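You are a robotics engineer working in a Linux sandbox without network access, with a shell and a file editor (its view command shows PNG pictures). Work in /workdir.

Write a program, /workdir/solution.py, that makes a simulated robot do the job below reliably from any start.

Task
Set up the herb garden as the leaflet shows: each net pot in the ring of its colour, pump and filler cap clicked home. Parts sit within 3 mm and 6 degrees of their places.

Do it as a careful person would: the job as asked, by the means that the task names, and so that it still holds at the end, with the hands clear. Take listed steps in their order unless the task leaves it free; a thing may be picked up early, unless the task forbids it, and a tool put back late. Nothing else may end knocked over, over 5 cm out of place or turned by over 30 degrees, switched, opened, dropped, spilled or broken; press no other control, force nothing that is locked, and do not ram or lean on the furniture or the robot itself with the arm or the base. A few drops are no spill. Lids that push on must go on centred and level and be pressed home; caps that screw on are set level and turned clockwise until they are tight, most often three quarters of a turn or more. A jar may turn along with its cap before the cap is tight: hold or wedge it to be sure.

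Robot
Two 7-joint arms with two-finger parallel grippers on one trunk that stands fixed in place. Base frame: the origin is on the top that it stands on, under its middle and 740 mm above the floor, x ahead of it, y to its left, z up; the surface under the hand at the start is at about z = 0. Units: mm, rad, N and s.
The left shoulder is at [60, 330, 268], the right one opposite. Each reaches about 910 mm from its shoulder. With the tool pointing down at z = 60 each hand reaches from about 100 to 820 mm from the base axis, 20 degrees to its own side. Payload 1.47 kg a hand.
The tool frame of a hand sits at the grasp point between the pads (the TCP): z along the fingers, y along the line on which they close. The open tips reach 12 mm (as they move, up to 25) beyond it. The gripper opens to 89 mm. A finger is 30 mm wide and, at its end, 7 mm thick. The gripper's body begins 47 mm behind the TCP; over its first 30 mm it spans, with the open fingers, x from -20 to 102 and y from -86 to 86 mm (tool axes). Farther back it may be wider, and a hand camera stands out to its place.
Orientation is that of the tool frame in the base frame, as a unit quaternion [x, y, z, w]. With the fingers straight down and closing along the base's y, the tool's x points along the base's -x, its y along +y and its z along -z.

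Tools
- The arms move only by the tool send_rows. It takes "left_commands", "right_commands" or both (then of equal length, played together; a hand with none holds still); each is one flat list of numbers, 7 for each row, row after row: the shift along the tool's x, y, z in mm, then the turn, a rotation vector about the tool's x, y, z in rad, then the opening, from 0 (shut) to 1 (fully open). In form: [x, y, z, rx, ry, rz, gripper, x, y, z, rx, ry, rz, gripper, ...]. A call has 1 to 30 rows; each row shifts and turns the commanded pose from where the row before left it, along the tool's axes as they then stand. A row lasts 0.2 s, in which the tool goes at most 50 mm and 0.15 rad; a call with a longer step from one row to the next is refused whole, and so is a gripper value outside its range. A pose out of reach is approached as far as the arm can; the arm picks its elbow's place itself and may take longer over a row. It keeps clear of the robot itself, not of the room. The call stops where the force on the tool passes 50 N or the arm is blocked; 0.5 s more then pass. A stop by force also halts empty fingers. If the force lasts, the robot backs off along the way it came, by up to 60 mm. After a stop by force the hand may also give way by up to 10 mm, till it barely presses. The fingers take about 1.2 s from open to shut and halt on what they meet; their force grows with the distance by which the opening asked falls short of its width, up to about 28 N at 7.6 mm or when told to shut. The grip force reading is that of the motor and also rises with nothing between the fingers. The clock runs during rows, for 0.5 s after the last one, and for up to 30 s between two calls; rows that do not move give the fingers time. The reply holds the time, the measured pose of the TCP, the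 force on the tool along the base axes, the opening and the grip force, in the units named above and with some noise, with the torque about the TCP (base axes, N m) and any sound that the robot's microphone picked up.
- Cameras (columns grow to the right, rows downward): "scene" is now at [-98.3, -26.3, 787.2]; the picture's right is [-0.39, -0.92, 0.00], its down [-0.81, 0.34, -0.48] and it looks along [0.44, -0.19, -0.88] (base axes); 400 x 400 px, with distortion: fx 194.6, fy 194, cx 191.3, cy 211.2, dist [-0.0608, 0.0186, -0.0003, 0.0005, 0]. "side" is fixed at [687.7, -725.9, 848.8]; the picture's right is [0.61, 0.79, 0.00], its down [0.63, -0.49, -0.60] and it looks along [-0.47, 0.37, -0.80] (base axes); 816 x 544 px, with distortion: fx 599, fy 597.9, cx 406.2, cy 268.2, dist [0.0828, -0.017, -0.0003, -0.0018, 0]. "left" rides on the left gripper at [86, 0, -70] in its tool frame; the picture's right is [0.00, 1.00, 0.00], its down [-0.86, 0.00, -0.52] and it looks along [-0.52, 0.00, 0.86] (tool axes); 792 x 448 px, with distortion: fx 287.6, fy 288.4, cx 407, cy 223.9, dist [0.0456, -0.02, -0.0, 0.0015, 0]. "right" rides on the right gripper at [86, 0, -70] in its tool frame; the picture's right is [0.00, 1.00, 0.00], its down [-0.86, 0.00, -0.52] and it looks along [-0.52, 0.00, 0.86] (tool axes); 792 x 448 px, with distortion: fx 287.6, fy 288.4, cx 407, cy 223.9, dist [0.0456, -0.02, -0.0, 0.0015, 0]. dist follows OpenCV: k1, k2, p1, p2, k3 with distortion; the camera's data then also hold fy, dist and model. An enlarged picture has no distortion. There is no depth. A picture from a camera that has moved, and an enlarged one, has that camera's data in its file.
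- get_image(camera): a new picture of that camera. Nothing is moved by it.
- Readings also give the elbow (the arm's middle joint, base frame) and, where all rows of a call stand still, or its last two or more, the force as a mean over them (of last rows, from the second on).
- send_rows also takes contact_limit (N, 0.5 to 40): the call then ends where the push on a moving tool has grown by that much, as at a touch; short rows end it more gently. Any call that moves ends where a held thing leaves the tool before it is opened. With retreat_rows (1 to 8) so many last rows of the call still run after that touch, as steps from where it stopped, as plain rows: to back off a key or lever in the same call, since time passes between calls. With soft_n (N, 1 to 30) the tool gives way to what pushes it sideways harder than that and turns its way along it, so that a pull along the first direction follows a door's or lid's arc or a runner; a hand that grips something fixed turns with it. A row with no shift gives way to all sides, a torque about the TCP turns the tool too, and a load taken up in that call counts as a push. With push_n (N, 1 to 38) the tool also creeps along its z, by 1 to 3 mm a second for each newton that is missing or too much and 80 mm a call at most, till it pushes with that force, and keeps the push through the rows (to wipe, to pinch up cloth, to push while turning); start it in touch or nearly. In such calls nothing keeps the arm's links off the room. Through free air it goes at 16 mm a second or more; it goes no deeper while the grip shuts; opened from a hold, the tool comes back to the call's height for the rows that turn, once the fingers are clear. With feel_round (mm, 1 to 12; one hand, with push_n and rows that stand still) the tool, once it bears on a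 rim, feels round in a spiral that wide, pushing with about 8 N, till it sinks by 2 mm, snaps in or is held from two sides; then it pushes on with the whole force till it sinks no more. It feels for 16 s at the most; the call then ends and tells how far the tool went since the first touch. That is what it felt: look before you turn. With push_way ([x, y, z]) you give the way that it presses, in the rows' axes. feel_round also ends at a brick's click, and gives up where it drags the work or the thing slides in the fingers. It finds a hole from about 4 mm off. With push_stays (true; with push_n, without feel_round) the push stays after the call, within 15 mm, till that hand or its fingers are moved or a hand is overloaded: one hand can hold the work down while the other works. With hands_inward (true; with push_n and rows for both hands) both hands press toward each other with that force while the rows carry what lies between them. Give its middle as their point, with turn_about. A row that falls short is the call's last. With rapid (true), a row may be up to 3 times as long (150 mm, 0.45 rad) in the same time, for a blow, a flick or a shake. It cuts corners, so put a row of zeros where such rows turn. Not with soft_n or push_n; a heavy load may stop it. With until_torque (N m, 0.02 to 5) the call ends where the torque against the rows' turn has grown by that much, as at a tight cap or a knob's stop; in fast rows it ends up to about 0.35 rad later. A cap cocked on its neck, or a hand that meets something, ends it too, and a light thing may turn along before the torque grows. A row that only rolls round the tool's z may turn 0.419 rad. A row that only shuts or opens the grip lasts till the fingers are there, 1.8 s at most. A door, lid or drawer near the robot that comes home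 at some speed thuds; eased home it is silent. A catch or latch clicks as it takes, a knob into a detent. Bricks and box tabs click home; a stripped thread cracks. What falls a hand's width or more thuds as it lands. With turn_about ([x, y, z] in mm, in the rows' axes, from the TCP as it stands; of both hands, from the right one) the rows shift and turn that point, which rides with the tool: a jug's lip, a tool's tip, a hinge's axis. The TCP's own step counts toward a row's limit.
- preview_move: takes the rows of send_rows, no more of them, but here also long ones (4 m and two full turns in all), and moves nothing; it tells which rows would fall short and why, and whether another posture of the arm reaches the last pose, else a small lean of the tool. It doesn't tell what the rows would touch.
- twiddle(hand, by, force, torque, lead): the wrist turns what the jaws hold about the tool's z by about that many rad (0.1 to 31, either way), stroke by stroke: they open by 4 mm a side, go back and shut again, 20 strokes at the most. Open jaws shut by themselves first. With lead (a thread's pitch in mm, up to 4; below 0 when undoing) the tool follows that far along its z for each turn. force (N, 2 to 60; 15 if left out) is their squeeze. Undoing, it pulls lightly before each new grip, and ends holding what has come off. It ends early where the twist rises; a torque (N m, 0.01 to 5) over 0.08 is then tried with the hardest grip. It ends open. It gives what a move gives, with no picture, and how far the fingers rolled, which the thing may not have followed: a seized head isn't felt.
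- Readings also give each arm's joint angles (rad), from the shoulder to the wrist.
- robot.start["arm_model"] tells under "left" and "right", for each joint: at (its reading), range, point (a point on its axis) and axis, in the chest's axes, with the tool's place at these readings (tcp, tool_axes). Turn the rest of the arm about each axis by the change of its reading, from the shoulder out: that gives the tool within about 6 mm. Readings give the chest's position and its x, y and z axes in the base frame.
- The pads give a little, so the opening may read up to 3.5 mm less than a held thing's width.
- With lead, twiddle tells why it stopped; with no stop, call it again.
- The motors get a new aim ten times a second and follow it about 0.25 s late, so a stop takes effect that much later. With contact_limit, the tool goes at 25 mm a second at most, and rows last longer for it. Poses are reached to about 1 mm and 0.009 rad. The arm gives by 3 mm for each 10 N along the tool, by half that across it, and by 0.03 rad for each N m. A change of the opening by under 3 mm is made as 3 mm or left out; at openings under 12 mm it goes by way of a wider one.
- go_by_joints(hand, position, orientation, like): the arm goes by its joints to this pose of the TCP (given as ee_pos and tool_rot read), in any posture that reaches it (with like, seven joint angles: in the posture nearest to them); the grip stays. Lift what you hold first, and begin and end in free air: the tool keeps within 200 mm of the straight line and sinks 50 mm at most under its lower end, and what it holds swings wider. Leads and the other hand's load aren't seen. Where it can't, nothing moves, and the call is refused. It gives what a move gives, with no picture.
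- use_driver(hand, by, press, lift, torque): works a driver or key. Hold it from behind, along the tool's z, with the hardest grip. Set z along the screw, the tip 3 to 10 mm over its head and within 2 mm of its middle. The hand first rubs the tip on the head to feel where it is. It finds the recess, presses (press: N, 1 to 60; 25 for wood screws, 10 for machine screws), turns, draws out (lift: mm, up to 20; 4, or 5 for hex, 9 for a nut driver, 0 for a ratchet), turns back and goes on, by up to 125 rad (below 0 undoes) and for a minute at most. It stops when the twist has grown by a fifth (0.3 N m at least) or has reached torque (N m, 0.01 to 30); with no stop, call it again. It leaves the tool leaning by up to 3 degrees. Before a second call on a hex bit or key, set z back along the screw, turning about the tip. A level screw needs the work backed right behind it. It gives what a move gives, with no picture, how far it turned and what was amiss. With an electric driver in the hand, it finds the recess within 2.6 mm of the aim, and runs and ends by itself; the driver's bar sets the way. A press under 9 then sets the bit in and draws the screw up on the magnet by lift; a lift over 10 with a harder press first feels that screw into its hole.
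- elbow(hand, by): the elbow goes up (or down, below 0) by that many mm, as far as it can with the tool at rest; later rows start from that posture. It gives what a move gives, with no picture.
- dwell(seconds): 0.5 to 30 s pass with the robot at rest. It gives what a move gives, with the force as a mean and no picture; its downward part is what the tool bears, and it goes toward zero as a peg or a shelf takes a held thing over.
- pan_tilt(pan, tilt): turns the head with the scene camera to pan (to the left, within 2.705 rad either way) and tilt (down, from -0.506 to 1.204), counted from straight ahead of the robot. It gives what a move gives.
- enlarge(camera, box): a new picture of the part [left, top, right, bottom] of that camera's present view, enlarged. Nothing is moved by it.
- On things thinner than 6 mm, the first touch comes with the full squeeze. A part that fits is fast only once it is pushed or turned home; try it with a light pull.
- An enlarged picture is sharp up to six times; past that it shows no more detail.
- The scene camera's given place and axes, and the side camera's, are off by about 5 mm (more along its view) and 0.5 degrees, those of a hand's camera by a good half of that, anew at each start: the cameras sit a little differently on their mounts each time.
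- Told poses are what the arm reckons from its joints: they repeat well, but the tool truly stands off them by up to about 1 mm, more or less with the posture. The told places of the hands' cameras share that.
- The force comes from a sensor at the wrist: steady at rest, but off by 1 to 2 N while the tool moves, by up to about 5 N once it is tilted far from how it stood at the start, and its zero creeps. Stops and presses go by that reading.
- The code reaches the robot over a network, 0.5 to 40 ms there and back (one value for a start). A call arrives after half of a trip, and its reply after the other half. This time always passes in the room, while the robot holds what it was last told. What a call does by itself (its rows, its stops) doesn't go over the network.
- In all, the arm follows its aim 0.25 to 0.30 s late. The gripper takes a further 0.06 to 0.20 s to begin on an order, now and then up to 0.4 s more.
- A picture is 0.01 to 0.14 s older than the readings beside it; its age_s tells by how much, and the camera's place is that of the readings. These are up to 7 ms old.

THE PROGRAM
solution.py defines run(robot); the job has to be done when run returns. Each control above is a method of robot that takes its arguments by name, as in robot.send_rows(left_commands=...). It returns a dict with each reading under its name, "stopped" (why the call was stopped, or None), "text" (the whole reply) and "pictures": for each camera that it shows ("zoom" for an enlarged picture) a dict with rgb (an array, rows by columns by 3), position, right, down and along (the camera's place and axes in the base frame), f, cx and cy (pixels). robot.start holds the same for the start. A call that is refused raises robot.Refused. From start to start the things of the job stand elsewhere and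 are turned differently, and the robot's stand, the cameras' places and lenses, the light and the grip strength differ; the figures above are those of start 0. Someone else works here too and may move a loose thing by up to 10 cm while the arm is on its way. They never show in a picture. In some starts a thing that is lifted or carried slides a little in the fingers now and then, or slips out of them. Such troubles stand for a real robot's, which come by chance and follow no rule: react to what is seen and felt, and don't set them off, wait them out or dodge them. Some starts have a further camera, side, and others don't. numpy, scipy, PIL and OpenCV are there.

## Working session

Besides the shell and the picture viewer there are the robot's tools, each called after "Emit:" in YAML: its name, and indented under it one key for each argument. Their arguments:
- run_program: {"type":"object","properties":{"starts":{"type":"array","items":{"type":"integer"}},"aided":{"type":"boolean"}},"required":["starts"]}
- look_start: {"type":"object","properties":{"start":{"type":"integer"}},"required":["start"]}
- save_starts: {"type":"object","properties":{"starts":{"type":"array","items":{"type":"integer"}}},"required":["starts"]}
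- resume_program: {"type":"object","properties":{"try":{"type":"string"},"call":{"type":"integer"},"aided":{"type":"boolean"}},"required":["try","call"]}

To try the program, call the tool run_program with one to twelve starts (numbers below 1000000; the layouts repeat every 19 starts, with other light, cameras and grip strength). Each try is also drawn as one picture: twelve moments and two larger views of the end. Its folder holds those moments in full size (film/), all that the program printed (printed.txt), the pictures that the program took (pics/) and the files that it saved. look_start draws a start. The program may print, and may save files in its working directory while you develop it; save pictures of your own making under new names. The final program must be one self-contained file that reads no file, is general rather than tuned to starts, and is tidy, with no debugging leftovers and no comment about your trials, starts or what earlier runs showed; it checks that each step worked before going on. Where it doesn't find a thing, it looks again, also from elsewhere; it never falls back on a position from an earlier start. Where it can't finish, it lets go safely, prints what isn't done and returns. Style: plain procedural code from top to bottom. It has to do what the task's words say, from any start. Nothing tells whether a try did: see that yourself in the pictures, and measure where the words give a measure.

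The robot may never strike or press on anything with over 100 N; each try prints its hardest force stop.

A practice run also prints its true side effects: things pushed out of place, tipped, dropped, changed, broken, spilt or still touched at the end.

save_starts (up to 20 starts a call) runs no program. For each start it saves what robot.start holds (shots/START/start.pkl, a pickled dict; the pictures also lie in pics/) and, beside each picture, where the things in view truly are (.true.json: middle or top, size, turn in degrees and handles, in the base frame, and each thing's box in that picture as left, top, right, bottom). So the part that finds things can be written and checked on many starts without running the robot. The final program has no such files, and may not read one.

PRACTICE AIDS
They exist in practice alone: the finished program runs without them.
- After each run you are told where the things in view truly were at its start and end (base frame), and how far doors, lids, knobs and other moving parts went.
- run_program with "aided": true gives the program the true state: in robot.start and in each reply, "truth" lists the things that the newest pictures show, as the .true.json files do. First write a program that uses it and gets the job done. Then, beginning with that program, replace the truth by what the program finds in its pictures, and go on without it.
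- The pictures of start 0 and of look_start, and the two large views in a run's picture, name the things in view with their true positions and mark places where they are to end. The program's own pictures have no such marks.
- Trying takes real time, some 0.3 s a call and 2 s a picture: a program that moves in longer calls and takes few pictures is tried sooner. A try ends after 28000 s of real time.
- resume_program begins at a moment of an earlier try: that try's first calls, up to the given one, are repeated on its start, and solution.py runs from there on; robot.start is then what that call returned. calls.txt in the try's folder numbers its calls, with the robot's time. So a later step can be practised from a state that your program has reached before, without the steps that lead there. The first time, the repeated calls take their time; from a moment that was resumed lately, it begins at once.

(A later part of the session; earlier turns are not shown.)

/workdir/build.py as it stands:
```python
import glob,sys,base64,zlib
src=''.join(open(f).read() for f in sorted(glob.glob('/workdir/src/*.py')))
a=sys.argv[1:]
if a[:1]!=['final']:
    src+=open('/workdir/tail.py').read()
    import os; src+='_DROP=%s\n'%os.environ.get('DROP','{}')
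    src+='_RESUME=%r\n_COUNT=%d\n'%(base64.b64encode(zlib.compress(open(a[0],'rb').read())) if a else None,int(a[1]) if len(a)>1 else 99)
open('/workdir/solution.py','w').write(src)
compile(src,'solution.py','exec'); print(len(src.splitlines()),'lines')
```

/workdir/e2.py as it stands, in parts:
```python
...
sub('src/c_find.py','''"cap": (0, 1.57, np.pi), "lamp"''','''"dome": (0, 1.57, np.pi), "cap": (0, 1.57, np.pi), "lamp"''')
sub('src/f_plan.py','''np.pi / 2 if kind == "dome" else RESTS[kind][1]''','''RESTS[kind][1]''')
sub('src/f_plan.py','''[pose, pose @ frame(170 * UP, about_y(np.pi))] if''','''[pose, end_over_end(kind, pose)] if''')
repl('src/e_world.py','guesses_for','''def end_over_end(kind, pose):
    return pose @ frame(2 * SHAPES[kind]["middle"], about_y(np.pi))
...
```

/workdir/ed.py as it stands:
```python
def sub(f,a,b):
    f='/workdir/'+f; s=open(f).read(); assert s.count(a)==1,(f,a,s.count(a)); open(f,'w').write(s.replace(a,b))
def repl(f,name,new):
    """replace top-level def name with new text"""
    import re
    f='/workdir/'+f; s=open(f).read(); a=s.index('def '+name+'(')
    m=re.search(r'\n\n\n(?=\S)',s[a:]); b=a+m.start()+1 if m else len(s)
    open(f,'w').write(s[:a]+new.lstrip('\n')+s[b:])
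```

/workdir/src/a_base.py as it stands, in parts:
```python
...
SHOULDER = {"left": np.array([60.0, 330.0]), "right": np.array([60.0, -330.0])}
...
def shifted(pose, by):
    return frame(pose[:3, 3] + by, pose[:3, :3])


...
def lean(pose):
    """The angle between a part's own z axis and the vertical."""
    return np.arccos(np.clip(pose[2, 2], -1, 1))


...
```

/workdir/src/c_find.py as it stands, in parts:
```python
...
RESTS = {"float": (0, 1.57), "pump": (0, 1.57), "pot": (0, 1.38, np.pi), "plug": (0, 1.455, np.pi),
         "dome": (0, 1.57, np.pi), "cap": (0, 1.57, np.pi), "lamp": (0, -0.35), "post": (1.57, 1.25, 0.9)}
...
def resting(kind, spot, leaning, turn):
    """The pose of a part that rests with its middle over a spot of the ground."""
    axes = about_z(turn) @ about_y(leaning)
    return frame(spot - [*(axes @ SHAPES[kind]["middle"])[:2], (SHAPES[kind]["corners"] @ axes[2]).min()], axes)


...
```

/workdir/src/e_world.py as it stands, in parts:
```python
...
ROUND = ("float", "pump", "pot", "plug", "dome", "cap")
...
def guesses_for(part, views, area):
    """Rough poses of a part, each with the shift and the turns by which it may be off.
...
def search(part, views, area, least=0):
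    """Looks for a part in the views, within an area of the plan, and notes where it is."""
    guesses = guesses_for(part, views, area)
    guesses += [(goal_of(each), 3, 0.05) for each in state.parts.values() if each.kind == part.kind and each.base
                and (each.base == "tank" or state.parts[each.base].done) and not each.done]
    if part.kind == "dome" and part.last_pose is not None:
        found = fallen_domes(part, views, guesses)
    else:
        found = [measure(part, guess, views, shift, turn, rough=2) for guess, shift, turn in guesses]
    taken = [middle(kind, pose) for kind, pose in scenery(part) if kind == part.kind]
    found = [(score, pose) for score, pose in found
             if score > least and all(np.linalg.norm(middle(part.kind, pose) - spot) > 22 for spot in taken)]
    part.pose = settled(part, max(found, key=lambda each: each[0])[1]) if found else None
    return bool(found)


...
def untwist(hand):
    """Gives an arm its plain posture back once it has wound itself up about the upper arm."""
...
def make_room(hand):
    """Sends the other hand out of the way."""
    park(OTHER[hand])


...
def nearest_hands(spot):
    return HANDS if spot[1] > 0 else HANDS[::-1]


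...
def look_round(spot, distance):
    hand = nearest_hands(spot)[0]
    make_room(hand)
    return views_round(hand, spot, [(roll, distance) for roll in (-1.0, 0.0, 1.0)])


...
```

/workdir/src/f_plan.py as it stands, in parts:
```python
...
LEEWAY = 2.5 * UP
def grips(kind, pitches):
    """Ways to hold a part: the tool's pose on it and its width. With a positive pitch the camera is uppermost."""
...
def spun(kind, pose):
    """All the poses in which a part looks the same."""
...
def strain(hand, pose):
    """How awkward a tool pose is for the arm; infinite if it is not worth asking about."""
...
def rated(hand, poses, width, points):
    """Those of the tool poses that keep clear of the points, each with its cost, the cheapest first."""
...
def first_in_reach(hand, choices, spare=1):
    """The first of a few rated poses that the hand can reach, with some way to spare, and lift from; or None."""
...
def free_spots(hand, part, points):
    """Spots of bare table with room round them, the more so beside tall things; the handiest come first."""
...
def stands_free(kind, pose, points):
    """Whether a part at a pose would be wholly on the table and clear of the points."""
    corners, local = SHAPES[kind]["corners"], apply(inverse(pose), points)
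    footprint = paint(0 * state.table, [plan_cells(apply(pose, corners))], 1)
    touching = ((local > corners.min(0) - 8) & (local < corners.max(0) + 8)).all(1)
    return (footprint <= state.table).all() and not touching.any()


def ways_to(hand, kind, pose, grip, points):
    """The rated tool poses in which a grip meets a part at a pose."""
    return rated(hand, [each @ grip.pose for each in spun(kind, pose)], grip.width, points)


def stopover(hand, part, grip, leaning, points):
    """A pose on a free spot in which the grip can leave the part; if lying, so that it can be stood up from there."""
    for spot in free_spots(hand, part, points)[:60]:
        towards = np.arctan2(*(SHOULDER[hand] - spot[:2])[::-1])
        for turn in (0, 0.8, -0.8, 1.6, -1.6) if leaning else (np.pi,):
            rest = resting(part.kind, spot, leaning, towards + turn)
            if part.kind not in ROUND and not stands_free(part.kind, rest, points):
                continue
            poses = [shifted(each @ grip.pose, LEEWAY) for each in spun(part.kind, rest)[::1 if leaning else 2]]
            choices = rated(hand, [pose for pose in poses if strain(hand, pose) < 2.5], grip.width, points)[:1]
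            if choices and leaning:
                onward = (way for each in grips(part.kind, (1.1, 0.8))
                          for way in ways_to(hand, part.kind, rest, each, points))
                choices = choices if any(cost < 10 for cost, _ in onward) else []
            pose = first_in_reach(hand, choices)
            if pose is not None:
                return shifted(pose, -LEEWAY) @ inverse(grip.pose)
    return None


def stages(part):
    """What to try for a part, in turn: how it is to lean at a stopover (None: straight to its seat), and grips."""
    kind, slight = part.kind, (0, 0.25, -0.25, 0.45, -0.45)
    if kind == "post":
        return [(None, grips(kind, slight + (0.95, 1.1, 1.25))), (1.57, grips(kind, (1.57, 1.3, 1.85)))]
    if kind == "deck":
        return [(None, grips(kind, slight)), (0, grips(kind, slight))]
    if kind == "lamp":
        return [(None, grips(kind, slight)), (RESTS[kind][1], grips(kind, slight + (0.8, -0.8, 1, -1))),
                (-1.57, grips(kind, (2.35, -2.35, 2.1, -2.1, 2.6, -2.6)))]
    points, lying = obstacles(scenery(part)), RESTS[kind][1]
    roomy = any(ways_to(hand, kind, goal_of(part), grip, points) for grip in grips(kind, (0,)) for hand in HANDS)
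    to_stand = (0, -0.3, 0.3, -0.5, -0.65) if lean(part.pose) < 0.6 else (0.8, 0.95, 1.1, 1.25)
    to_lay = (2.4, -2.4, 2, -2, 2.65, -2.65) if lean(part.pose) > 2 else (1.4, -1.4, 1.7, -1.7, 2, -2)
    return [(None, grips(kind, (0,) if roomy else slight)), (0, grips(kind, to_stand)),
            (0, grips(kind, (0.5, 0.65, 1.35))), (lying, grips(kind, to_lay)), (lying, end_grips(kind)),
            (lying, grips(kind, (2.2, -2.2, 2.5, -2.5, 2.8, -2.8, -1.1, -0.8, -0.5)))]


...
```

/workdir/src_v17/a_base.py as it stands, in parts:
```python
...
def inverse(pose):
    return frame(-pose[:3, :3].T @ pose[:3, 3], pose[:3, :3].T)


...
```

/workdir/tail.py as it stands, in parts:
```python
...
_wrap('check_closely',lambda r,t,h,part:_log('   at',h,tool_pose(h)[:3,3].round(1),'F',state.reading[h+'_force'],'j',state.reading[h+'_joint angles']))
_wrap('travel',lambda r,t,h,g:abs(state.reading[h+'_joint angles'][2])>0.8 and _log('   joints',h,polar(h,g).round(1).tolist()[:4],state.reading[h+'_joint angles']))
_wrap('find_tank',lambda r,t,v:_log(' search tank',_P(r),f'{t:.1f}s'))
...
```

Emit:
resume_program:
  try: "042_start48"
  call: 683
  aided: true

```text
start 48: the program ran to its end; ended at 936 s after 2 calls; force stops 0; side effects: none; picture: runs/043_start48/film.png
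truly, at the start (base frame, mm): red level float middle [322.0, -67.0, 43.0], turned 170.0 degrees; planting deck middle [198.0, 514.0, 32.0], turned -97.0 degrees; green net pot middle [89.0, -183.0, 22.0], turned 69.0 degrees; seed plug middle [345.0, -26.0, 35.0], turned -90.0 degrees; clear dome middle [270.0, -26.0, 26.0], turned -90.0 degrees; purple net pot middle [180.0, -46.0, 30.0], turned 90.0 degrees; seed plug middle [429.0, -163.0, 35.0], turned -65.0 degrees; clear dome middle [270.0, -102.0, 26.0], turned -90.0 degrees; yellow net pot middle [190.0, -254.0, 30.0], turned -90.0 degrees; seed plug middle [327.0, -154.0, 35.0], turned 69.0 degrees; clear dome middle [270.0, -178.0, 26.0], turned -90.0 degrees; orange net pot middle [135.0, 52.0, 22.0], turned -68.0 degrees; seed plug middle [417.0, -273.0, 35.0], turned -48.0 degrees; clear dome middle [291.0, -282.0, 26.0], turned 78.0 degrees; lamp post middle [379.0, 389.0, 93.0], turned -97.0 degrees; grow lamp middle [407.0, 552.0, 28.0], turned -108.0 degrees
truly, at the end (base frame, mm): red level float middle [225.0, 270.0, 43.0], turned -90.0 degrees; planting deck middle [257.0, 170.0, 68.0], turned -90.0 degrees; green net pot middle [275.0, 254.0, 49.0], turned 26.0 degrees; seed plug middle [276.0, 85.0, 57.0], turned -45.0 degrees; clear dome middle [275.0, 141.0, 79.0], turned -98.0 degrees; purple net pot middle [276.0, 198.0, 49.0], turned 73.0 degrees; seed plug middle [275.0, 254.0, 57.0], turned -27.0 degrees; clear dome middle [276.0, 198.0, 79.0], turned -99.0 degrees; yellow net pot middle [276.0, 142.0, 49.0], turned 14.0 degrees; seed plug middle [276.0, 142.0, 57.0], turned 100.0 degrees; clear dome middle [275.0, 254.0, 79.0], turned -70.0 degrees; orange net pot middle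 [276.0, 86.0, 49.0], turned -131.0 degrees; seed plug middle [276.0, 197.0, 57.0], turned 15.0 degrees; clear dome middle [276.0, 86.0, 79.0], turned 139.0 degrees; lamp post middle [329.0, 170.0, 105.0], turned -90.0 degrees; grow lamp middle [420.0, 542.0, 34.0], turned -98.0 degrees
solution.py", line 1876, in g
    if after: after(r,_tm.process_time()-t,*a,**k)
              ~~~~~^^^^^^^^^^^^^^^^^^^^^^^^^^^^^^^
TypeError: <lambda>() takes 4 positional arguments but 5 were given
```

```bash
cd /workdir && sed -i "s/_wrap('travel',lambda r,t,h,g:/_wrap('travel',lambda r,t,h,g,*a:/" tail.py && python build.py /tmp/s48.pkl
```

```text
1958 lines
```

Emit:
resume_program:
  try: "042_start48"
  call: 683
  aided: true

```text
start 48: the program ran to its end; ended at 1241 s after 326 calls; force stops 0; side effects: none; picture: runs/044_start48/film.png
truly, at the start (base frame, mm): red level float middle [322.0, -67.0, 43.0], turned 170.0 degrees; planting deck middle [198.0, 514.0, 32.0], turned -97.0 degrees; green net pot middle [89.0, -183.0, 22.0], turned 69.0 degrees; seed plug middle [345.0, -26.0, 35.0], turned -90.0 degrees; clear dome middle [270.0, -26.0, 26.0], turned -90.0 degrees; purple net pot middle [180.0, -46.0, 30.0], turned 90.0 degrees; seed plug middle [429.0, -163.0, 35.0], turned -65.0 degrees; clear dome middle [270.0, -102.0, 26.0], turned -90.0 degrees; yellow net pot middle [190.0, -254.0, 30.0], turned -90.0 degrees; seed plug middle [327.0, -154.0, 35.0], turned 69.0 degrees; clear dome middle [270.0, -178.0, 26.0], turned -90.0 degrees; orange net pot middle [135.0, 52.0, 22.0], turned -68.0 degrees; seed plug middle [417.0, -273.0, 35.0], turned -48.0 degrees; clear dome middle [291.0, -282.0, 26.0], turned 78.0 degrees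; lamp post middle [379.0, 389.0, 93.0], turned -97.0 degrees; grow lamp middle [407.0, 552.0, 28.0], turned -108.0 degrees
truly, at the end (base frame, mm): red level float middle [225.0, 270.0, 43.0], turned -90.0 degrees; planting deck middle [257.0, 170.0, 68.0], turned -90.0 degrees; green net pot middle [275.0, 254.0, 49.0], turned 26.0 degrees; seed plug middle [276.0, 85.0, 57.0], turned -45.0 degrees; clear dome middle [275.0, 141.0, 79.0], turned -98.0 degrees; purple net pot middle [276.0, 198.0, 49.0], turned 73.0 degrees; seed plug middle [275.0, 254.0, 57.0], turned -27.0 degrees; clear dome middle [276.0, 198.0, 79.0], turned -99.0 degrees; yellow net pot middle [276.0, 142.0, 49.0], turned 14.0 degrees; seed plug middle [276.0, 142.0, 57.0], turned 100.0 degrees; clear dome middle [275.0, 254.0, 79.0], turned -70.0 degrees; orange net pot middle [276.0, 86.0, 49.0], turned -131.0 degrees; seed plug middle [276.0, 197.0, 57.0], turned 15.0 degrees; clear dome middle [276.0, 86.0, 79.0], turned 139.0 degrees; lamp post middle [329.0, 170.0, 105.0], turned -90.0 degrees; grow lamp middle [534.0, 592.0, 11.0], turned 79.0 degrees
the left hand did not arrive (out of reach)
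the lamp is not where it was
the lamp has slipped out
in g
    try: r=f(*a,**k)
           ~^^^^^^^^
  File "solution.py", line 1776, in install
    raise Hopeless(f"the {part.name} could not be fitted")
<run_path>.Hopeless: the lamp could not be fitted
```

```bash
cd /workdir && grep -v " lamp e0.[0-4]\|preview" runs/044_start48/log.txt | cut -c1-210 | head -90
```

```text
[682 934s] == install lamp
[691 941s]  search lamp [384.1, 547.4, 29.4] yaw 171.7 lean 157.8 15.9s
[700 966s]  search lamp [384.2, 547.3, 29.3] yaw 171.7 lean 157.7 10.6s
[702 966s]  plan lamp [384.2, 547.3, 29.3] yaw 171.7 lean 157.7 -> left w 24.6 pitch 2.35 polar [397.96, 0.57, 57.63, 2.42, -0.27, -0.3] rest [526.4, 599.5, 75.5] yaw -150.0 lean 90.0 0.4s
[705 980s]    v119 lamp e0.70 m1.11 [384.3, 547.2, 28.6] yaw 171.9 lean 158.2 | err [0.4, 0.0, 0.6] true z [0.0, 68.0] tilt 158
[705 980s]    at left [367.2 550.5 122. ] F [0.1, 0.5, -0.6] j [-0.201, -0.304, -0.534, 2.751, 0.38, 0.422, 1.93]
[708 985s]    jaws 14.6 -> 24.8 26.9
[713 995s]    v120 in hand e0.84 d [2.9 0.1 1.5] [ -5. 118.  -5.] | err [-0.7, 0.0, 2.3] true z [26.0, 119.0] tilt 83
[715 998s]    lower off [0.84 0.2  2.4 ] F [-0.2, 0.5, -0.3] 
[716 998s]    lower off [ 0.64 -0.2   2.4 ] F [-0.5, 0.2, 0.2] 
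[726 1002s]  plan lamp [527.1, 599.2, 77.9] yaw 128.3 lean 90.0 -> left w 24.6 pitch 2.10 polar [513.87, 0.52, 82.86, -0.0, -0.01, -0.53] rest [526.4, 599.5, 75.5] yaw -150.0 lean 90.0 0.2s
[729 1003s]    v121 lamp e0.63 m1.60 [527.2, 599.5, 76.8] yaw 31.1 lean 90.1 | err [-0.3, -0.0, 1.3] true z [0.0, 89.0] tilt 90
[729 1003s]    at left [474.  569.7 144.1] F [0.1, 0.5, -0.7] j [-0.684, -0.054, 0.176, 2.62, 0.094, 0.044, -0.077]
[732 1008s]    jaws 14.6 -> 24.8 27.8
[736 1011s]    v122 in hand e0.73 d [ 0.3 -0.1  0.3] [  -6. -118.   -0.] | err [-0.1, -0.2, 0.4] true z [28.0, 117.0] tilt 90
[738 1013s]    lower off [0.74 0.23 0.26] F [-0.1, 0.4, -0.3] 
[748 1016s]  plan lamp [527.2, 599.7, 75.7] yaw 105.0 lean 90.1 -> left w 24.6 pitch 2.10 polar [514.17, 0.52, 80.72, 0.0, -0.0, -0.53] rest [526.4, 599.5, 75.5] yaw -150.0 lean 90.0 0.2s
[751 1018s]    v123 lamp e0.62 m1.58 [531.2, 602.5, 76.5] yaw 43.5 lean 90.2 | err [-0.3, -0.1, 1.0] true z [0.0, 89.0] tilt 90
[751 1018s]    at left [474.6 570.2 141.5] F [0.0, 0.5, -0.7] j [-0.66, -0.045, 0.145, 2.616, 0.052, 0.042, -0.04]
[754 1023s]    jaws 14.6 -> 24.8 28.4
[758 1026s]    v124 in hand e0.66 d [ 0.1  0.2 -0.2] [1. 4. 0.] | err [0.3, 0.0, 0.6] true z [28.0, 117.0] tilt 90
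[760 1028s]    lower off [0.28 1.02 1.3 ] F [-0.1, 0.2, 0.0] 
[770 1031s]  plan lamp [526.7, 600.5, 76.8] yaw -150.2 lean 89.9 -> left w 24.6 pitch 2.10 polar [514.17, 0.53, 81.77, 0.0, 0.0, -0.53] rest [526.4, 599.5, 75.5] yaw -150.0 lean 90.0 0.2s
[773 1033s]    v125 lamp e0.65 m1.61 [527.0, 600.2, 76.7] yaw 40.4 lean 90.2 | err [-0.5, 0.5, 1.2] true z [0.0, 89.0] tilt 90
[773 1033s]    at left [474.4 570.1 142.6] F [0.5, 0.4, -0.8] j [-0.634, -0.049, 0.115, 2.616, 0.044, 0.045, -0.033]
[776 1038s]    jaws 14.6 -> 24.8 28.0
[780 1040s]    v126 in hand e0.72 d [ 1.3 -0.7 -0.5] [  -2. -140.   -3.] | err [0.5, 0.5, 1.6] true z [28.0, 117.0] tilt 90
[782 1043s]    lower off [ 0.59 -0.16  1.07] F [0.1, 0.5, -0.1] 
[792 1046s]  plan lamp [527.1, 599.3, 76.7] yaw -168.6 lean 89.8 -> left w 24.6 pitch 2.10 polar [513.84, 0.52, 81.55, -0.0, -0.0, -0.53] rest [526.4, 599.5, 75.5] yaw -150.0 lean 90.0 0.2s
[795 1048s]    v127 lamp e0.58 m1.55 [532.5, 602.2, 76.6] yaw 51.9 lean 90.1 | err [-0.1, -0.3, 1.0] true z [0.0, 89.0] tilt 90
[795 1048s]    at left [474.3 568.7 141.7] F [0.4, 0.2, -1.1] j [-0.846, -0.051, 0.335, 2.623, 0.044, 0.033, -0.028]
[798 1053s]    jaws 14.6 -> 24.8 28.1
[802 1056s]    v128 in hand e0.73 d [0.3 0.2 0.1] [  -6. -126.   -3.] | err [0.2, -0.6, 0.2] true z [29.0, 118.0] tilt 90
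[804 1058s]    lower off [ 0.18 -0.95  0.25] F [0.6, 0.0, -0.1] 
[814 1061s]  plan lamp [526.6, 598.7, 75.9] yaw 166.2 lean 89.7 -> left w 24.6 pitch 2.10 polar [513.1, 0.52, 80.73, 0.01, -0.0, -0.53] rest [526.4, 599.5, 75.5] yaw -150.0 lean 90.0 0.2s
[817 1064s]    v129 lamp e0.59 m1.56 [531.4, 603.4, 76.4] yaw 44.0 lean 90.1 | err [-0.1, 0.9, 0.8] true z [0.0, 89.0] tilt 90
[817 1064s]    at left [473.5 569.2 141.2] F [0.1, 0.4, -0.8] j [-0.716, -0.049, 0.204, 2.627, 0.07, 0.028, -0.054]
[820 1068s]    jaws 14.6 -> 24.8 27.7
[824 1071s]    v130 in hand e0.70 d [ 0.3  0.2 -0.8] [   3. -106.    2.] | err [-0.2, 0.1, 0.9] true z [30.0, 118.0] tilt 90
[826 1074s]    lower off [ 1.02 -0.4   0.67] F [0.6, 0.4, -0.8] 
[836 1077s]  plan lamp [527.5, 599.1, 76.4] yaw -138.9 lean 89.4 -> left w 24.6 pitch 2.10 polar [514.08, 0.52, 81.16, -0.0, 0.0, -0.54] rest [526.4, 599.5, 75.5] yaw -150.0 lean 90.0 0.2s
[839 1078s]    v131 lamp e0.60 m1.57 [530.1, 602.8, 76.5] yaw 15.9 lean 90.1 | err [-0.4, 0.3, 0.9] true z [0.0, 89.0] tilt 90
[839 1078s]    at left [474.1 568.8 141.3] F [0.3, 0.5, -1.0] j [-0.396, -0.049, -0.133, 2.627, -0.031, 0.026, 0.019]
[842 1083s]    jaws 14.6 -> 24.8 28.1
[846 1086s]    v132 in hand e0.66 d [ 0.1 -0.2 -0.2] [ 2.  2. -0.] | err [-0.4, -0.0, 1.2] true z [29.0, 118.0] tilt 90
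[848 1088s]    lower off [0.73 0.44 1.12] F [-0.5, 0.5, -0.2] 
[858 1091s]  plan lamp [527.2, 599.9, 76.7] yaw -161.2 lean 89.8 -> left w 24.6 pitch 2.10 polar [514.27, 0.52, 81.59, -0.0, -0.0, -0.53] rest [526.4, 599.5, 75.5] yaw -150.0 lean 90.0 0.2s
[861 1093s]    v133 lamp e0.64 m1.61 [527.3, 599.9, 76.6] yaw 38.4 lean 90.2 | err [-0.2, 0.3, 1.0] true z [0.0, 89.0] tilt 90
[861 1093s]    at left [474.4 569.4 141.8] F [0.3, 0.3, -1.2] j [-0.394, -0.049, -0.138, 2.618, -0.042, 0.047, 0.035]
[864 1098s]    jaws 14.6 -> 24.8 27.7
[868 1100s]    v134 in hand e0.66 d [-0.1 -0.5 -0.1] [-0.  3.  0.] | err [-0.0, 0.7, 0.9] true z [28.0, 117.0] tilt 90
[870 1103s]    lower off [-0.16 -0.05  1.35] F [-0.4, 0.0, 0.1] 
[880 1106s]  plan lamp [526.3, 599.5, 76.9] yaw -113.7 lean 89.9 -> left w 24.6 pitch 2.10 polar [513.26, 0.52, 81.81, 0.0, 0.0, -0.53] rest [526.4, 599.5, 75.5] yaw -150.0 lean 90.0 0.2s
[883 1107s]    v135 lamp e0.68 m1.64 [526.2, 599.6, 76.7] yaw 35.0 lean 90.2 | err [-0.3, -0.0, 1.2] true z [0.0, 89.0] tilt 90
[883 1107s]    at left [474.1 569.3 141.9] F [0.5, 0.5, -1.2] j [-0.374, -0.051, -0.159, 2.62, -0.051, 0.044, 0.038]
[886 1112s]    jaws 14.6 -> 24.8 28.1
[890 1115s]    v136 in hand e0.71 d [ 0.7  0.3 -0.8] [   1. -123.   -0.] | err [0.0, 0.5, 1.5] true z [28.0, 117.0] tilt 90
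[892 1117s]    lower off [ 0.13 -0.13  1.33] F [0.2, 0.3, -0.6] 
[902 1120s]  plan lamp [526.6, 599.3, 76.8] yaw -82.5 lean 90.0 -> left w 24.6 pitch 2.10 polar [513.47, 0.52, 81.8, -0.0, 0.0, -0.53] rest [526.4, 599.5, 75.5] yaw -150.0 lean 90.0 0.2s
[905 1122s]    v137 lamp e0.59 m1.56 [530.8, 602.3, 76.7] yaw 45.9 lean 90.1 | err [-0.7, -0.2, 1.1] true z [0.0, 89.0] tilt 90
[905 1122s]    at left [474.2 568.9 142.5] F [0.4, 0.7, -1.2] j [-0.595, -0.051, 0.075, 2.625, 0.016, 0.033, -0.01]
[908 1127s]    jaws 14.6 -> 24.8 28.3
[912 1129s]    v138 in hand e0.75 d [ 0.8  0.  -0.6] [  -1. -102.    1.] | err [0.0, -0.1, 1.8] true z [29.0, 118.0] tilt 90
[914 1132s]    lower off [-0.26  0.3   1.31] F [0.3, 1.0, -0.7] 
[924 1135s]  plan lamp [526.2, 599.8, 76.9] yaw -156.2 lean 89.9 -> left w 24.6 pitch 2.10 polar [513.33, 0.52, 81.78, -0.0, -0.0, -0.53] rest [526.4, 599.5, 75.5] yaw -150.0 lean 90.0 0.2s
[927 1136s]    v139 lamp e0.59 m1.56 [530.0, 602.4, 76.6] yaw 36.6 lean 90.2 | err [-0.6, 0.8, 1.1] true z [0.0, 89.0] tilt 90
[927 1136s]    at left [473.7 569.8 141.8] F [0.3, 0.6, -1.1] j [-0.473, -0.049, -0.047, 2.625, 0.033, 0.031, -0.03]
[930 1141s]    jaws 14.6 -> 24.8 27.9
[934 1144s]    v140 in hand e0.76 d [ 0.6 -0.6 -0.4] [   3. -100.    3.] | err [0.4, 0.8, 1.1] true z [29.0, 118.0] tilt 90
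[936 1146s]    lower off [0.5  0.16 0.92] F [0.0, 0.4, -0.5] 
[940 1150s]  plan lamp [526.9, 599.7, 76.5] yaw -99.3 lean 89.8 -> left w 24.6 pitch 1.00 polar [539.32, 0.52, 80.94, 0.0, 0.0, 0.57] rest [490.5, 607.4, 39.9] yaw -147.2 lean 20.1 0.1s
[942 1150s]    rows {} pos [556.9, 617.2, 140.3] F [0.3, 0.9, -1.0] w 40.5 | left hand out of reach, approached as far as the arm can: row 9 (row 9: the arm is stretched; short by 3.0 mm and 0.035 rad) left joi
[944 1154s]    rows {} pos [557.2, 617.3, 140.3] F [0.2, 0.9, -0.9] w 40.5 | left hand out of reach, approached as far as the arm can: row 1 (row 1: the arm is stretched; short by 3.0 mm and 0.017 rad) left joi
[944 1155s]   !! travel the left hand did not arrive (out of reach)
[944 1155s] PRINT the left hand did not arrive (out of reach)
[946 1155s]  plan lamp [526.9, 599.7, 76.5] yaw -99.3 lean 89.8 -> left w 24.6 pitch 2.10 polar [513.92, 0.52, 81.4, -0.0, 0.0, -0.53] rest [528.3, 584.8, 75.5] yaw 164.2 lean 90.0 0.2s
[949 1159s]    v141 lamp e0.60 m1.56 [530.8, 602.0, 76.6] yaw 49.7 lean 90.1 | err [0.3, 0.4, 1.1] true z [0.0, 89.0] tilt 90
[949 1159s]    at left [473.4 568.9 141.2] F [0.2, 0.9, -0.9] j [-0.323, -0.051, -0.222, 2.625, -0.117, 0.035, 0.091]
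[952 1164s]    jaws 14.6 -> 24.8 28.4
[956 1168s]    v142 in hand e0.75 d [ 0.5  0.2 -0.8] [ -1. -98.   1.] | err [0.4, 0.1, 1.6] true z [28.0, 117.0] tilt 90
[958 1170s]    lower off [0.46 0.67 1.09] F [-0.3, 0.9, -0.8] 
[962 1173s]  plan lamp [528.7, 585.5, 76.7] yaw 163.5 lean 89.7 -> left w 24.6 pitch 1.00 polar [533.91, 0.5, 81.18, -0.78, 0.4, 0.4] rest [490.5, 607.4, 39.9] yaw -147.2 lean 20.1 0.1s
[965 1176s]    v143 lamp e0.67 m0.00 [534.8, 583.4, 75.7] yaw -15.6 lean 92.7 | err [0.1, 0.0, 1.0] true z [0.0, 89.0] tilt 90
[965 1176s]    at left [565.1 575.  139.5] F [0.6, 1.0, -1.0] j [-0.335, 0.826, 0.038, 1.1, -0.333, 1.703, -0.543]
[965 1176s] PRINT the lamp is not where it was
[974 1183s]  search lamp [532.7, 584.0, 76.3] yaw -77.0 lean 90.1 12.7s
[983 1205s]  search lamp [532.5, 583.9, 75.5] yaw -100.2 lean 90.0 8.2s
[985 1205s]  plan lamp [532.5, 583.9, 75.5] yaw -100.2 lean 90.0 -> left w 24.6 pitch -1.00 polar [536.52, 0.49, 79.94, 2.37, 0.4, 0.41] rest [517.9, 596.9, 39.9] yaw 162.6 lean 20.1 0.1s
[988 1217s]    v150 lamp e0.68 m1.67 [533.7, 583.6, 77.9] yaw -46.5 lean 90.8 | err [0.0, 0.1, 2.5] true z [0.0, 89.0] tilt 90
[988 1217s]    at left [569.1 572.7 138.9] F [0.6, 1.2, -1.1] j [-0.15, 0.852, -0.279, 1.087, -0.129, 1.677, 2.498]
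```

View /workdir/runs/044_start48/film.png

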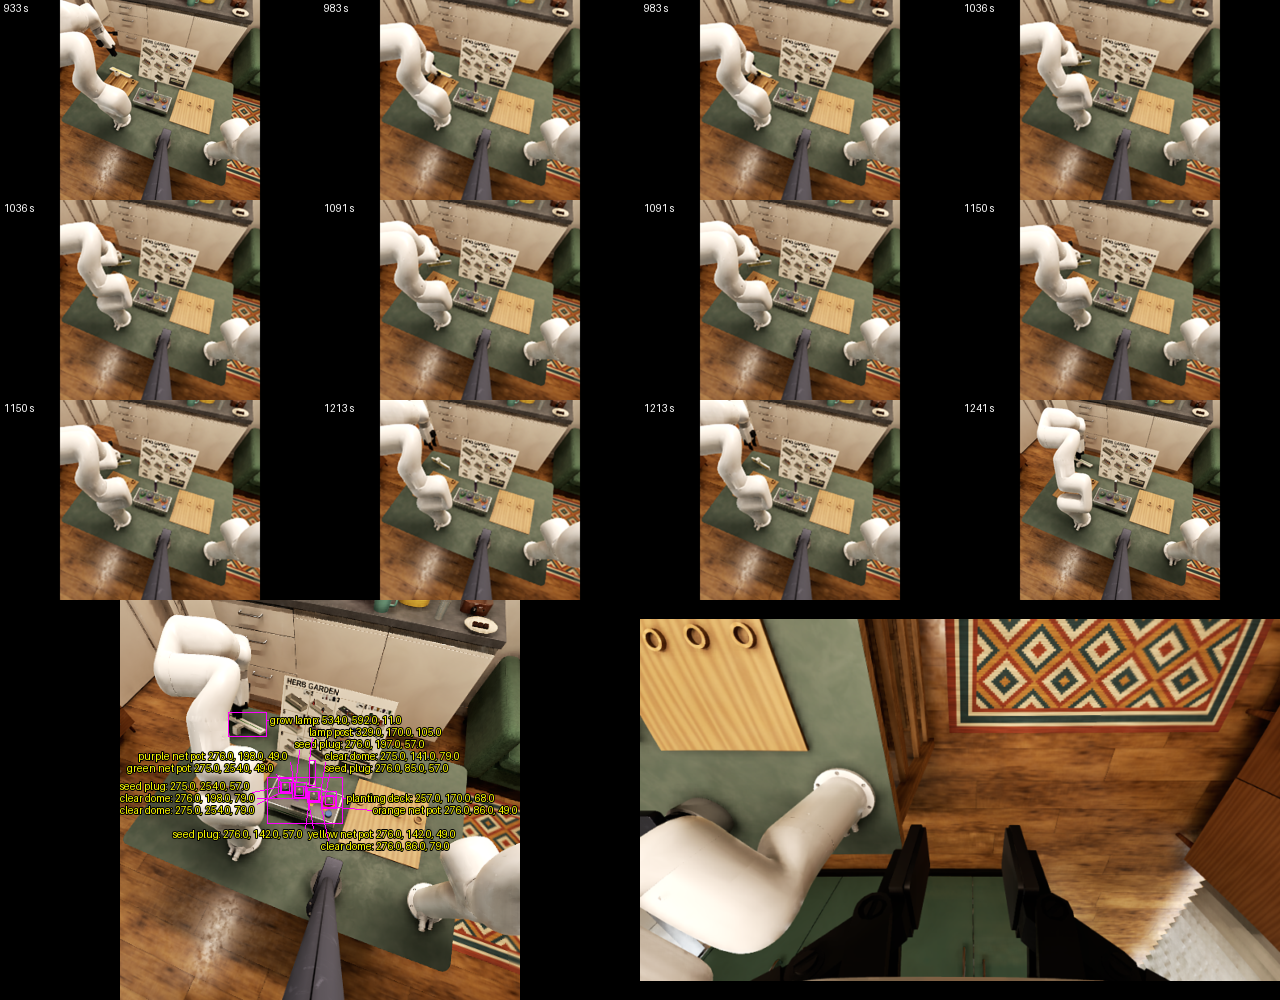

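```bash
cd /workdir && python - <<'E'
from ed import sub,repl
repl('src/f_plan.py','stopover','''
def can_be_stood_up(hand, kind, pose, points):
    """Whether the hand has a way to grip a part that lies at a pose."""
    best = (ways_to(hand, kind, pose, grip, points)[:1] for grip in grips(kind, (1.0, 0.8)))
    return any(way and way[0][0] < 10 and first_in_reach(hand, way, 12) is not None for way in best)


def stopover(hand, part, grip, leaning, points):
    """A pose on a free spot in which the grip can leave the part; if lying, so that it can be stood up from there."""
    for spot in free_spots(hand, part, points)[:60]:
        towards = np.arctan2(*(SHOULDER[hand] - spot[:2])[::-1])
        for turn in (0, 0.8, -0.8, 1.6, -1.6, 2.4, -2.4, np.pi) if leaning else (np.pi,):
            rest = resting(part.kind, spot, leaning, towards + turn)
            if part.kind not in ROUND and not stands_free(part.kind, rest, points):
                continue
            poses = [shifted(each @ grip.pose, LEEWAY) for each in spun(part.kind, rest)[::1 if leaning else 2]]
            choices = rated(hand, [pose for pose in poses if strain(hand, pose) < 2.5], grip.width, points)[:1]
            if choices and (abs(leaning) < 1 or can_be_stood_up(hand, part.kind, rest, points)):
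                pose = first_in_reach(hand, choices)
                if pose is not None:
                    return shifted(pose, -LEEWAY) @ inverse(grip.pose)
    return None
''')
sub('src/f_plan.py','''    if kind == "lamp":
        return [(None, grips(kind, slight)), (RESTS[kind][1], grips(kind, slight + (0.8, -0.8, 1, -1))),
                (-1.57, grips(kind, (2.35, -2.35, 2.1, -2.1, 2.6, -2.6)))]
''','''    if kind == "lamp" and lean(part.pose) > 2:
        return [(-1.57, grips(kind, (2.35, -2.35, 2.1, -2.1, 2.6, -2.6)))]
    if kind == "lamp":
        return [(None, grips(kind, slight)), (RESTS[kind][1], grips(kind, slight + (0.8, -0.8, 1, -1)))]
''')
sub('src/f_plan.py','grips(kind, (1.0, 0.8)))','grips(kind, (1.1, 0.8)))')
E
python build.py && timeout 550 python t45.py; python build.py /tmp/s48.pkl
```

```text
1962 lines
pot r tilt0.4 cam-0.3 -> [523.0, -263.0, 14.0] lean 1.38 3s | r tilt0.3 cam-0.3 -> [540.0, -280.0, 0.0] lean 0.00 1s | r tilt0.0 cam+0.0 -> seat 2s
lamp l tilt0.4 cam-0.4 -> [526.0, 599.0, 76.0] lean 1.57 0s | l tilt0.6 cam-0.5 -> [491.0, 607.0, 40.0] lean 0.35 0s | l tilt0.4 cam-0.3 -> seat 0s
039_start38 [340.0, 141.0, 8.0] lean 3.14 -3.1 NONE
039_start38 [400.0, 129.0, 8.0] lean 3.14 -0.4 r tilt0.5 cam-0.5 -> [141.0, -656.0, 76.0] lean 1.57 0s | r tilt1.3 cam+1.0 -> seat 0s
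039_start39 [457.0, 540.0, 8.0] lean 3.14 1.0 l tilt0.5 cam-0.5 -> [545.0, 608.0, 76.0] lean 1.57 0s | l tilt0.6 cam-0.5 -> [505.0, 597.0, 40.0] lean 0.35 0s | l tilt0.3 cam+0.3 -> seat 0s
039_start39 [468.0, 499.0, 8.0] lean 3.14 -0.4 l tilt0.5 cam-0.5 -> [545.0, 608.0, 76.0] lean 1.57 0s | l tilt0.6 cam-0.5 -> [505.0, 597.0, 40.0] lean 0.35 0s | l tilt0.3 cam+0.3 -> seat 0s
039_start40 [412.0, 495.0, 8.0] lean 3.14 2.0 NONE
039_start40 [397.0, 480.0, 8.0] lean 3.14 2.7 NONE
039_start41 [393.0, 552.0, 8.0] lean 3.14 -1.2 NONE
039_start41 [354.0, 598.0, 8.0] lean 3.14 2.6 l tilt0.5 cam-0.5 -> [296.0, 699.0, 76.0] lean 1.57 0s | l tilt1.1 cam+0.9 -> seat 0s
039_start42 [352.0, 248.0, 8.0] lean 3.14 -2.8 r tilt0.5 cam-0.5 -> [588.0, -543.0, 76.0] lean 1.57 1s | r tilt0.6 cam-0.5 -> [548.0, -483.0, 40.0] lean 0.35 0s | r tilt0.3 cam-0.3 -> seat 0s
039_start42 [412.0, 267.0, 8.0] lean 3.14 0.3 NONE
039_start43 [353.0, 458.0, 8.0] lean 3.14 -1.6 l tilt0.5 cam-0.5 -> [528.0, 585.0, 76.0] lean 1.57 1s | l tilt0.6 cam-0.5 -> [490.0, 578.0, 40.0] lean 0.35 0s | l tilt0.3 cam-0.3 -> seat 0s
039_start43 [324.0, 482.0, 8.0] lean 3.14 -2.9 NONE
039_start44 [442.0, 259.0, 8.0] lean 3.14 2.1 l tilt0.5 cam-0.5 -> [460.0, 426.0, 76.0] lean 1.57 0s | l tilt1.1 cam+0.9 -> seat 0s
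039_start44 [463.0, 201.0, 8.0] lean 3.14 -1.4 l tilt0.5 cam-0.5 -> [552.0, 395.0, 76.0] lean 1.57 1s | l tilt1.1 cam+0.9 -> seat 0s
1962 lines
```

Emit:
resume_program:
  try: "042_start48"
  call: 683
  aided: true

```text
start 48: the program ran to its end; ended at 1397 s after 219 calls; force stops 0; side effects: none; picture: runs/045_start48/film.png
truly, at the start (base frame, mm): red level float middle [322.0, -67.0, 43.0], turned 170.0 degrees; planting deck middle [198.0, 514.0, 32.0], turned -97.0 degrees; green net pot middle [89.0, -183.0, 22.0], turned 69.0 degrees; seed plug middle [345.0, -26.0, 35.0], turned -90.0 degrees; clear dome middle [270.0, -26.0, 26.0], turned -90.0 degrees; purple net pot middle [180.0, -46.0, 30.0], turned 90.0 degrees; seed plug middle [429.0, -163.0, 35.0], turned -65.0 degrees; clear dome middle [270.0, -102.0, 26.0], turned -90.0 degrees; yellow net pot middle [190.0, -254.0, 30.0], turned -90.0 degrees; seed plug middle [327.0, -154.0, 35.0], turned 69.0 degrees; clear dome middle [270.0, -178.0, 26.0], turned -90.0 degrees; orange net pot middle [135.0, 52.0, 22.0], turned -68.0 degrees; seed plug middle [417.0, -273.0, 35.0], turned -48.0 degrees; clear dome middle [291.0, -282.0, 26.0], turned 78.0 degrees; lamp post middle [379.0, 389.0, 93.0], turned -97.0 degrees; grow lamp middle [407.0, 552.0, 28.0], turned -108.0 degrees
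truly, at the end (base frame, mm): red level float middle [225.0, 270.0, 43.0], turned -90.0 degrees; planting deck middle [257.0, 170.0, 68.0], turned -90.0 degrees; green net pot middle [275.0, 254.0, 49.0], turned 26.0 degrees; seed plug middle [276.0, 85.0, 57.0], turned -45.0 degrees; clear dome middle [275.0, 141.0, 79.0], turned -98.0 degrees; purple net pot middle [276.0, 198.0, 49.0], turned 73.0 degrees; seed plug middle [275.0, 254.0, 57.0], turned -27.0 degrees; clear dome middle [276.0, 198.0, 79.0], turned -99.0 degrees; yellow net pot middle [276.0, 142.0, 49.0], turned 14.0 degrees; seed plug middle [276.0, 142.0, 57.0], turned 100.0 degrees; clear dome middle [275.0, 254.0, 79.0], turned -70.0 degrees; orange net pot middle [276.0, 86.0, 49.0], turned -131.0 degrees; seed plug middle [276.0, 197.0, 57.0], turned 15.0 degrees; clear dome middle [276.0, 86.0, 79.0], turned 139.0 degrees; lamp post middle [329.0, 170.0, 105.0], turned -90.0 degrees; grow lamp middle [510.0, 590.0, 44.0], turned 120.0 degrees
no hand can get at the lamp
stall
    find_again(part)
    ~~~~~~~~~~^^^^^^
  File "solution.py", line 1208, in find_again
    raise Hopeless(f"the {part.name} is not to be seen")
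<run_path>.Hopeless: the lamp is not to be seen
```

```bash
cd /workdir; grep -v " lamp e0.[0-4]" runs/045_start48/log.txt | cut -c1-210 | head -70
```

```text
[682 934s] == install lamp
[691 941s]  search lamp [384.0, 547.4, 29.2] yaw 171.8 lean 157.8 13.2s
[700 963s]  search lamp [384.1, 547.2, 29.2] yaw 171.7 lean 157.7 10.3s
[703 963s]  plan lamp [384.1, 547.2, 29.2] yaw 171.7 lean 157.7 -> left w 24.6 pitch 2.35 polar [397.87, 0.57, 57.56, 2.42, -0.27, -0.3] rest [526.4, 599.5, 75.5] yaw -150.0 lean 90.0 0.4s
[706 977s]    v119 lamp e0.67 m1.34 [384.6, 547.0, 28.3] yaw 172.0 lean 158.2 | err [0.7, -0.1, 0.2] true z [0.0, 68.0] tilt 158
[706 977s]    at left [366.8 549.8 120.8] F [0.0, 0.6, -0.7] j [-0.197, -0.302, -0.536, 2.752, 0.389, 0.422, 1.925]
[709 982s]    jaws 14.6 -> 24.8 26.9
[714 992s]    v120 in hand e0.63 d [ 0.7 -0.4 -1.1] [ 5. -2.  3.] | err [-0.9, -0.2, 1.1] true z [29.0, 119.0] tilt 90
[716 994s]    lower off [0.36 0.81 4.43] F [0.4, 0.9, -0.7] 
[717 996s]    lower off [0.36 0.11 4.33] F [-0.3, 0.2, -0.2] 
[720 998s]    preview fall short: row 3 (row 3: the arm is stretched; short by 3.0 mm and 0.035 rad; another posture of the arm reaches the last pose)
[721 998s]    preview fall short: row 3, 4 (row 3: the arm is stretched; short by 4.0 mm and 0.035 rad; another posture of the arm reaches the last pose
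[722 998s]    preview fall short: row 3, 4 (row 3: the arm is stretched; short by 5.0 mm and 0.052 rad; another posture of the arm reaches the last pose
[723 998s]    preview fall short: row 3 (row 3: the arm is stretched; short by 3.0 mm and 0.035 rad; another posture of the arm reaches the last pose)
[724 998s]    preview fall short: row 3, 4 (row 3: the arm is stretched; short by 4.0 mm and 0.035 rad; another posture of the arm reaches the last pose
[725 998s]    preview fall short: row 3, 4 (row 3: the arm is stretched; short by 5.0 mm and 0.052 rad; another posture of the arm reaches the last pose
[725 998s]  plan lamp [526.8, 599.6, 79.8] yaw -68.0 lean 90.0 -> NONE 0.0s
[726 998s]    preview fall short: row 3 (row 3: the arm is stretched; short by 3.0 mm and 0.035 rad; another posture of the arm reaches the last pose)
[727 998s]    preview fall short: row 3, 4 (row 3: the arm is stretched; short by 4.0 mm and 0.035 rad; another posture of the arm reaches the last pose
[728 998s]    preview fall short: row 3, 4 (row 3: the arm is stretched; short by 5.0 mm and 0.052 rad; another posture of the arm reaches the last pose
[729 998s]    preview fall short: row 3 (row 3: the arm is stretched; short by 3.0 mm and 0.035 rad; another posture of the arm reaches the last pose)
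[730 998s]    preview fall short: row 3, 4 (row 3: the arm is stretched; short by 4.0 mm and 0.035 rad; another posture of the arm reaches the last pose
[731 998s]    preview fall short: row 3, 4 (row 3: the arm is stretched; short by 5.0 mm and 0.052 rad; another posture of the arm reaches the last pose
[731 998s]  plan lamp [526.8, 599.6, 79.8] yaw -68.0 lean 90.0 -> NONE 0.0s
[731 998s] PRINT no hand can get at the lamp
[739 1008s]    joints left [548.6, 0.6, 336.5, 0.9] [0.133, 0.38, -0.951, 1.403, 0.312, 1.513, 0.721]
[740 1008s]  search lamp [527.2, 600.0, 77.8] yaw 46.0 lean 90.8 11.8s
[745 1026s]    joints left [522.7, 0.5, 221.2, 0.0] [0.211, 0.257, -0.81, 1.831, 0.201, 1.14, -0.141]
[748 1028s]    joints left [521.6, 0.5, 221.2, 1.0] [0.309, 0.284, -0.93, 1.834, 0.248, 1.147, 0.815]
[749 1028s]  search lamp None 8.7s
[749 1028s]  search lamp [527.2, 600.0, 77.8] yaw 46.0 lean 90.8 16.4s
[757 1062s]    joints left [521.6, 0.5, 221.2, 1.0] [0.316, 0.284, -0.937, 1.838, 0.253, 1.145, 0.813]
[758 1062s]  search lamp None 8.8s
[758 1062s]  search lamp [527.2, 600.0, 77.8] yaw 46.0 lean 90.8 15.9s
[766 1096s]    joints left [521.6, 0.5, 221.2, 1.0] [0.326, 0.29, -0.951, 1.838, 0.26, 1.147, 0.808]
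[767 1096s]  search lamp None 8.5s
[798 1129s]    joints right [442.0, 0.7, 380.0, -0.7] [-0.944, -1.058, 0.944, 1.927, 0.843, 1.583, -0.019]
[805 1134s]  search lamp [526.0, 599.5, 76.6] yaw -144.0 lean 89.7 19.4s
[809 1158s]    joints left [520.8, 0.5, 219.7, -1.0] [0.41, 0.326, -1.044, 1.836, 0.3, 1.159, -1.21]
[812 1161s]    joints left [522.0, 0.5, 219.7, 0.0] [0.545, 0.445, -1.244, 1.826, 0.449, 1.199, -0.319]
[815 1163s]    joints left [520.9, 0.5, 219.7, 1.0] [0.618, 0.616, -1.417, 1.812, 0.637, 1.285, 0.557]
[816 1163s]  search lamp None 8.3s
[816 1163s]  search lamp [526.0, 599.5, 76.6] yaw -144.0 lean 89.7 23.6s
[818 1197s]    joints left [520.8, 0.5, 219.7, -1.0] [0.412, 0.319, -1.045, 1.841, 0.302, 1.15, -1.213]
[821 1200s]    joints left [522.0, 0.5, 219.7, 0.0] [0.545, 0.442, -1.244, 1.827, 0.449, 1.196, -0.319]
[824 1202s]    joints left [520.9, 0.5, 219.7, 1.0] [0.614, 0.609, -1.414, 1.81, 0.63, 1.286, 0.557]
[825 1202s]  search lamp None 9.5s
[825 1202s]  search lamp [526.0, 599.5, 76.6] yaw -144.0 lean 89.7 25.8s
[827 1236s]    joints left [520.8, 0.5, 219.7, -1.0] [0.405, 0.318, -1.035, 1.84, 0.297, 1.154, -1.206]
[830 1239s]    joints left [522.0, 0.5, 219.7, 0.0] [0.538, 0.44, -1.237, 1.824, 0.447, 1.201, -0.312]
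[833 1241s]    joints left [520.9, 0.5, 219.7, 1.0] [0.621, 0.599, -1.412, 1.819, 0.623, 1.274, 0.562]
[834 1241s]  search lamp None 8.8s
[836 1253s]    joints left [480.8, 0.8, 330.0, -0.8] [1.049, 0.211, -1.998, 1.855, 0.328, 1.302, -1.03]
[839 1256s]    joints left [360.6, 0.3, 330.0, -0.3] [1.557, 0.88, -2.363, 2.211, 0.7, 1.548, -0.984]
[842 1258s]    joints left [367.7, -0.4, 330.0, 0.4] [1.95, 1.236, -2.304, 2.162, 0.915, 1.784, -0.452]
[845 1260s]    joints left [247.6, -0.8, 300.0, 0.8] [2.372, 1.3, -2.414, 2.32, 0.71, 2.07, -0.239]
[848 1262s]    joints left [269.3, 0.3, 300.0, -0.3] [1.953, 0.819, -2.487, 2.325, 0.363, 1.637, -0.731]
[851 1265s]    joints left [322.0, 1.1, 300.0, -1.1] [1.538, 0.539, -2.691, 2.272, 0.087, 1.415, -1.23]
[854 1266s]    joints left [319.1, 1.0, 380.0, -1.0] [1.571, 0.572, -2.758, 2.075, 0.202, 1.604, -1.236]
[862 1273s]    joints right [367.7, 0.4, 330.0, -0.4] [-0.871, -0.932, 0.831, 2.199, 0.672, 1.511, -0.234]
[872 1280s]  search lamp [526.0, 599.5, 76.2] yaw -155.9 lean 89.8 31.4s
[876 1314s]    joints left [520.7, 0.5, 219.3, -1.0] [1.82, -0.264, -2.258, 1.848, -0.222, 1.133, -0.838]
[879 1317s]    joints left [521.9, 0.5, 219.3, 0.0] [1.904, -0.243, -2.36, 1.847, -0.187, 1.126, 0.134]
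[882 1320s]    joints left [520.8, 0.5, 219.3, 1.0] [2.028, -0.216, -2.503, 1.848, -0.147, 1.126, 1.101]
[883 1320s]  search lamp None 8.4s
[883 1320s]  search lamp [526.0, 599.5, 76.2] yaw -155.9 lean 89.8 34.0s
[885 1353s]    joints left [520.7, 0.5, 219.3, -1.0] [1.82, -0.269, -2.257, 1.841, -0.232, 1.14, -0.833]
[888 1356s]    joints left [521.9, 0.5, 219.3, 0.0] [1.904, -0.248, -2.358, 1.841, -0.19, 1.133, 0.138]
[891 1358s]    joints left [520.8, 0.5, 219.3, 1.0] [2.042, -0.215, -2.52, 1.847, -0.136, 1.124, 1.093]
[892 1358s]  search lamp None 9.6s
```

```bash
cd /workdir && python - <<'E'
from ed import sub,repl
sub('src/f_plan.py','first_in_reach(hand, way, 12) is not None','first_in_reach(hand, way, -25) is not None')
sub('src/e_world.py','''    guesses = guesses_for(part, views, area)
''','''    guesses = guesses_for(part, views, area) + [(part.pose, 3, 0.05)] * (part.pose is not None)
''')
sub('src/e_world.py','''    hand = nearest_hands(spot)[0]
    make_room(hand)
''','''    hand = nearest_hands(spot)[0]
    make_room(hand)
    untwist(hand)
''')
E
grep -n "spare" src/*.py; grep -n " lamp e0" runs/045_start48/log.txt | awk -F'[][ ]' '$2==749' | cut -c1-150 | head -12; ls runs/045_start48/ | head -30
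```

```text
src/f_plan.py:101:def first_in_reach(hand, choices, spare=1):
src/f_plan.py:102:    """The first of a few rated poses that the hand can reach, with some way to spare, and lift from; or None."""
src/f_plan.py:105:        steps, inward = np.linspace(0, BACK_OFF, 6), np.r_[spare * unit(SHOULDER[hand] - pose[:2, 3]), 0]
src/f_plan.py:198:        for spare, (_, hand, grip, picks, places) in product((12, 4), sorted(options, key=lambda option: option[0])):
src/f_plan.py:199:            plan = SimpleNamespace(part=part, hand=hand, grip=grip, pick=first_in_reach(hand, picks, spare), rest=None)
src/f_plan.py:204:            elif plan.pick is not None and first_in_reach(hand, places, spare) is not None:
calls.txt
f119_lamp.pkl
f120_lamp.pkl
film
film.png
log.txt
o119.jpg
o120.jpg
pics
printed.txt
s0682.pkl
solution.py
v113.pkl
v114.pkl
v115.pkl
v116.pkl
v117.pkl
v118.pkl
v119.pkl
v120.pkl
v121.pkl
v122.pkl
v123.pkl
v124.pkl
v125.pkl
v126.pkl
v127.pkl
v128.pkl
v129.pkl
v130.pkl
```

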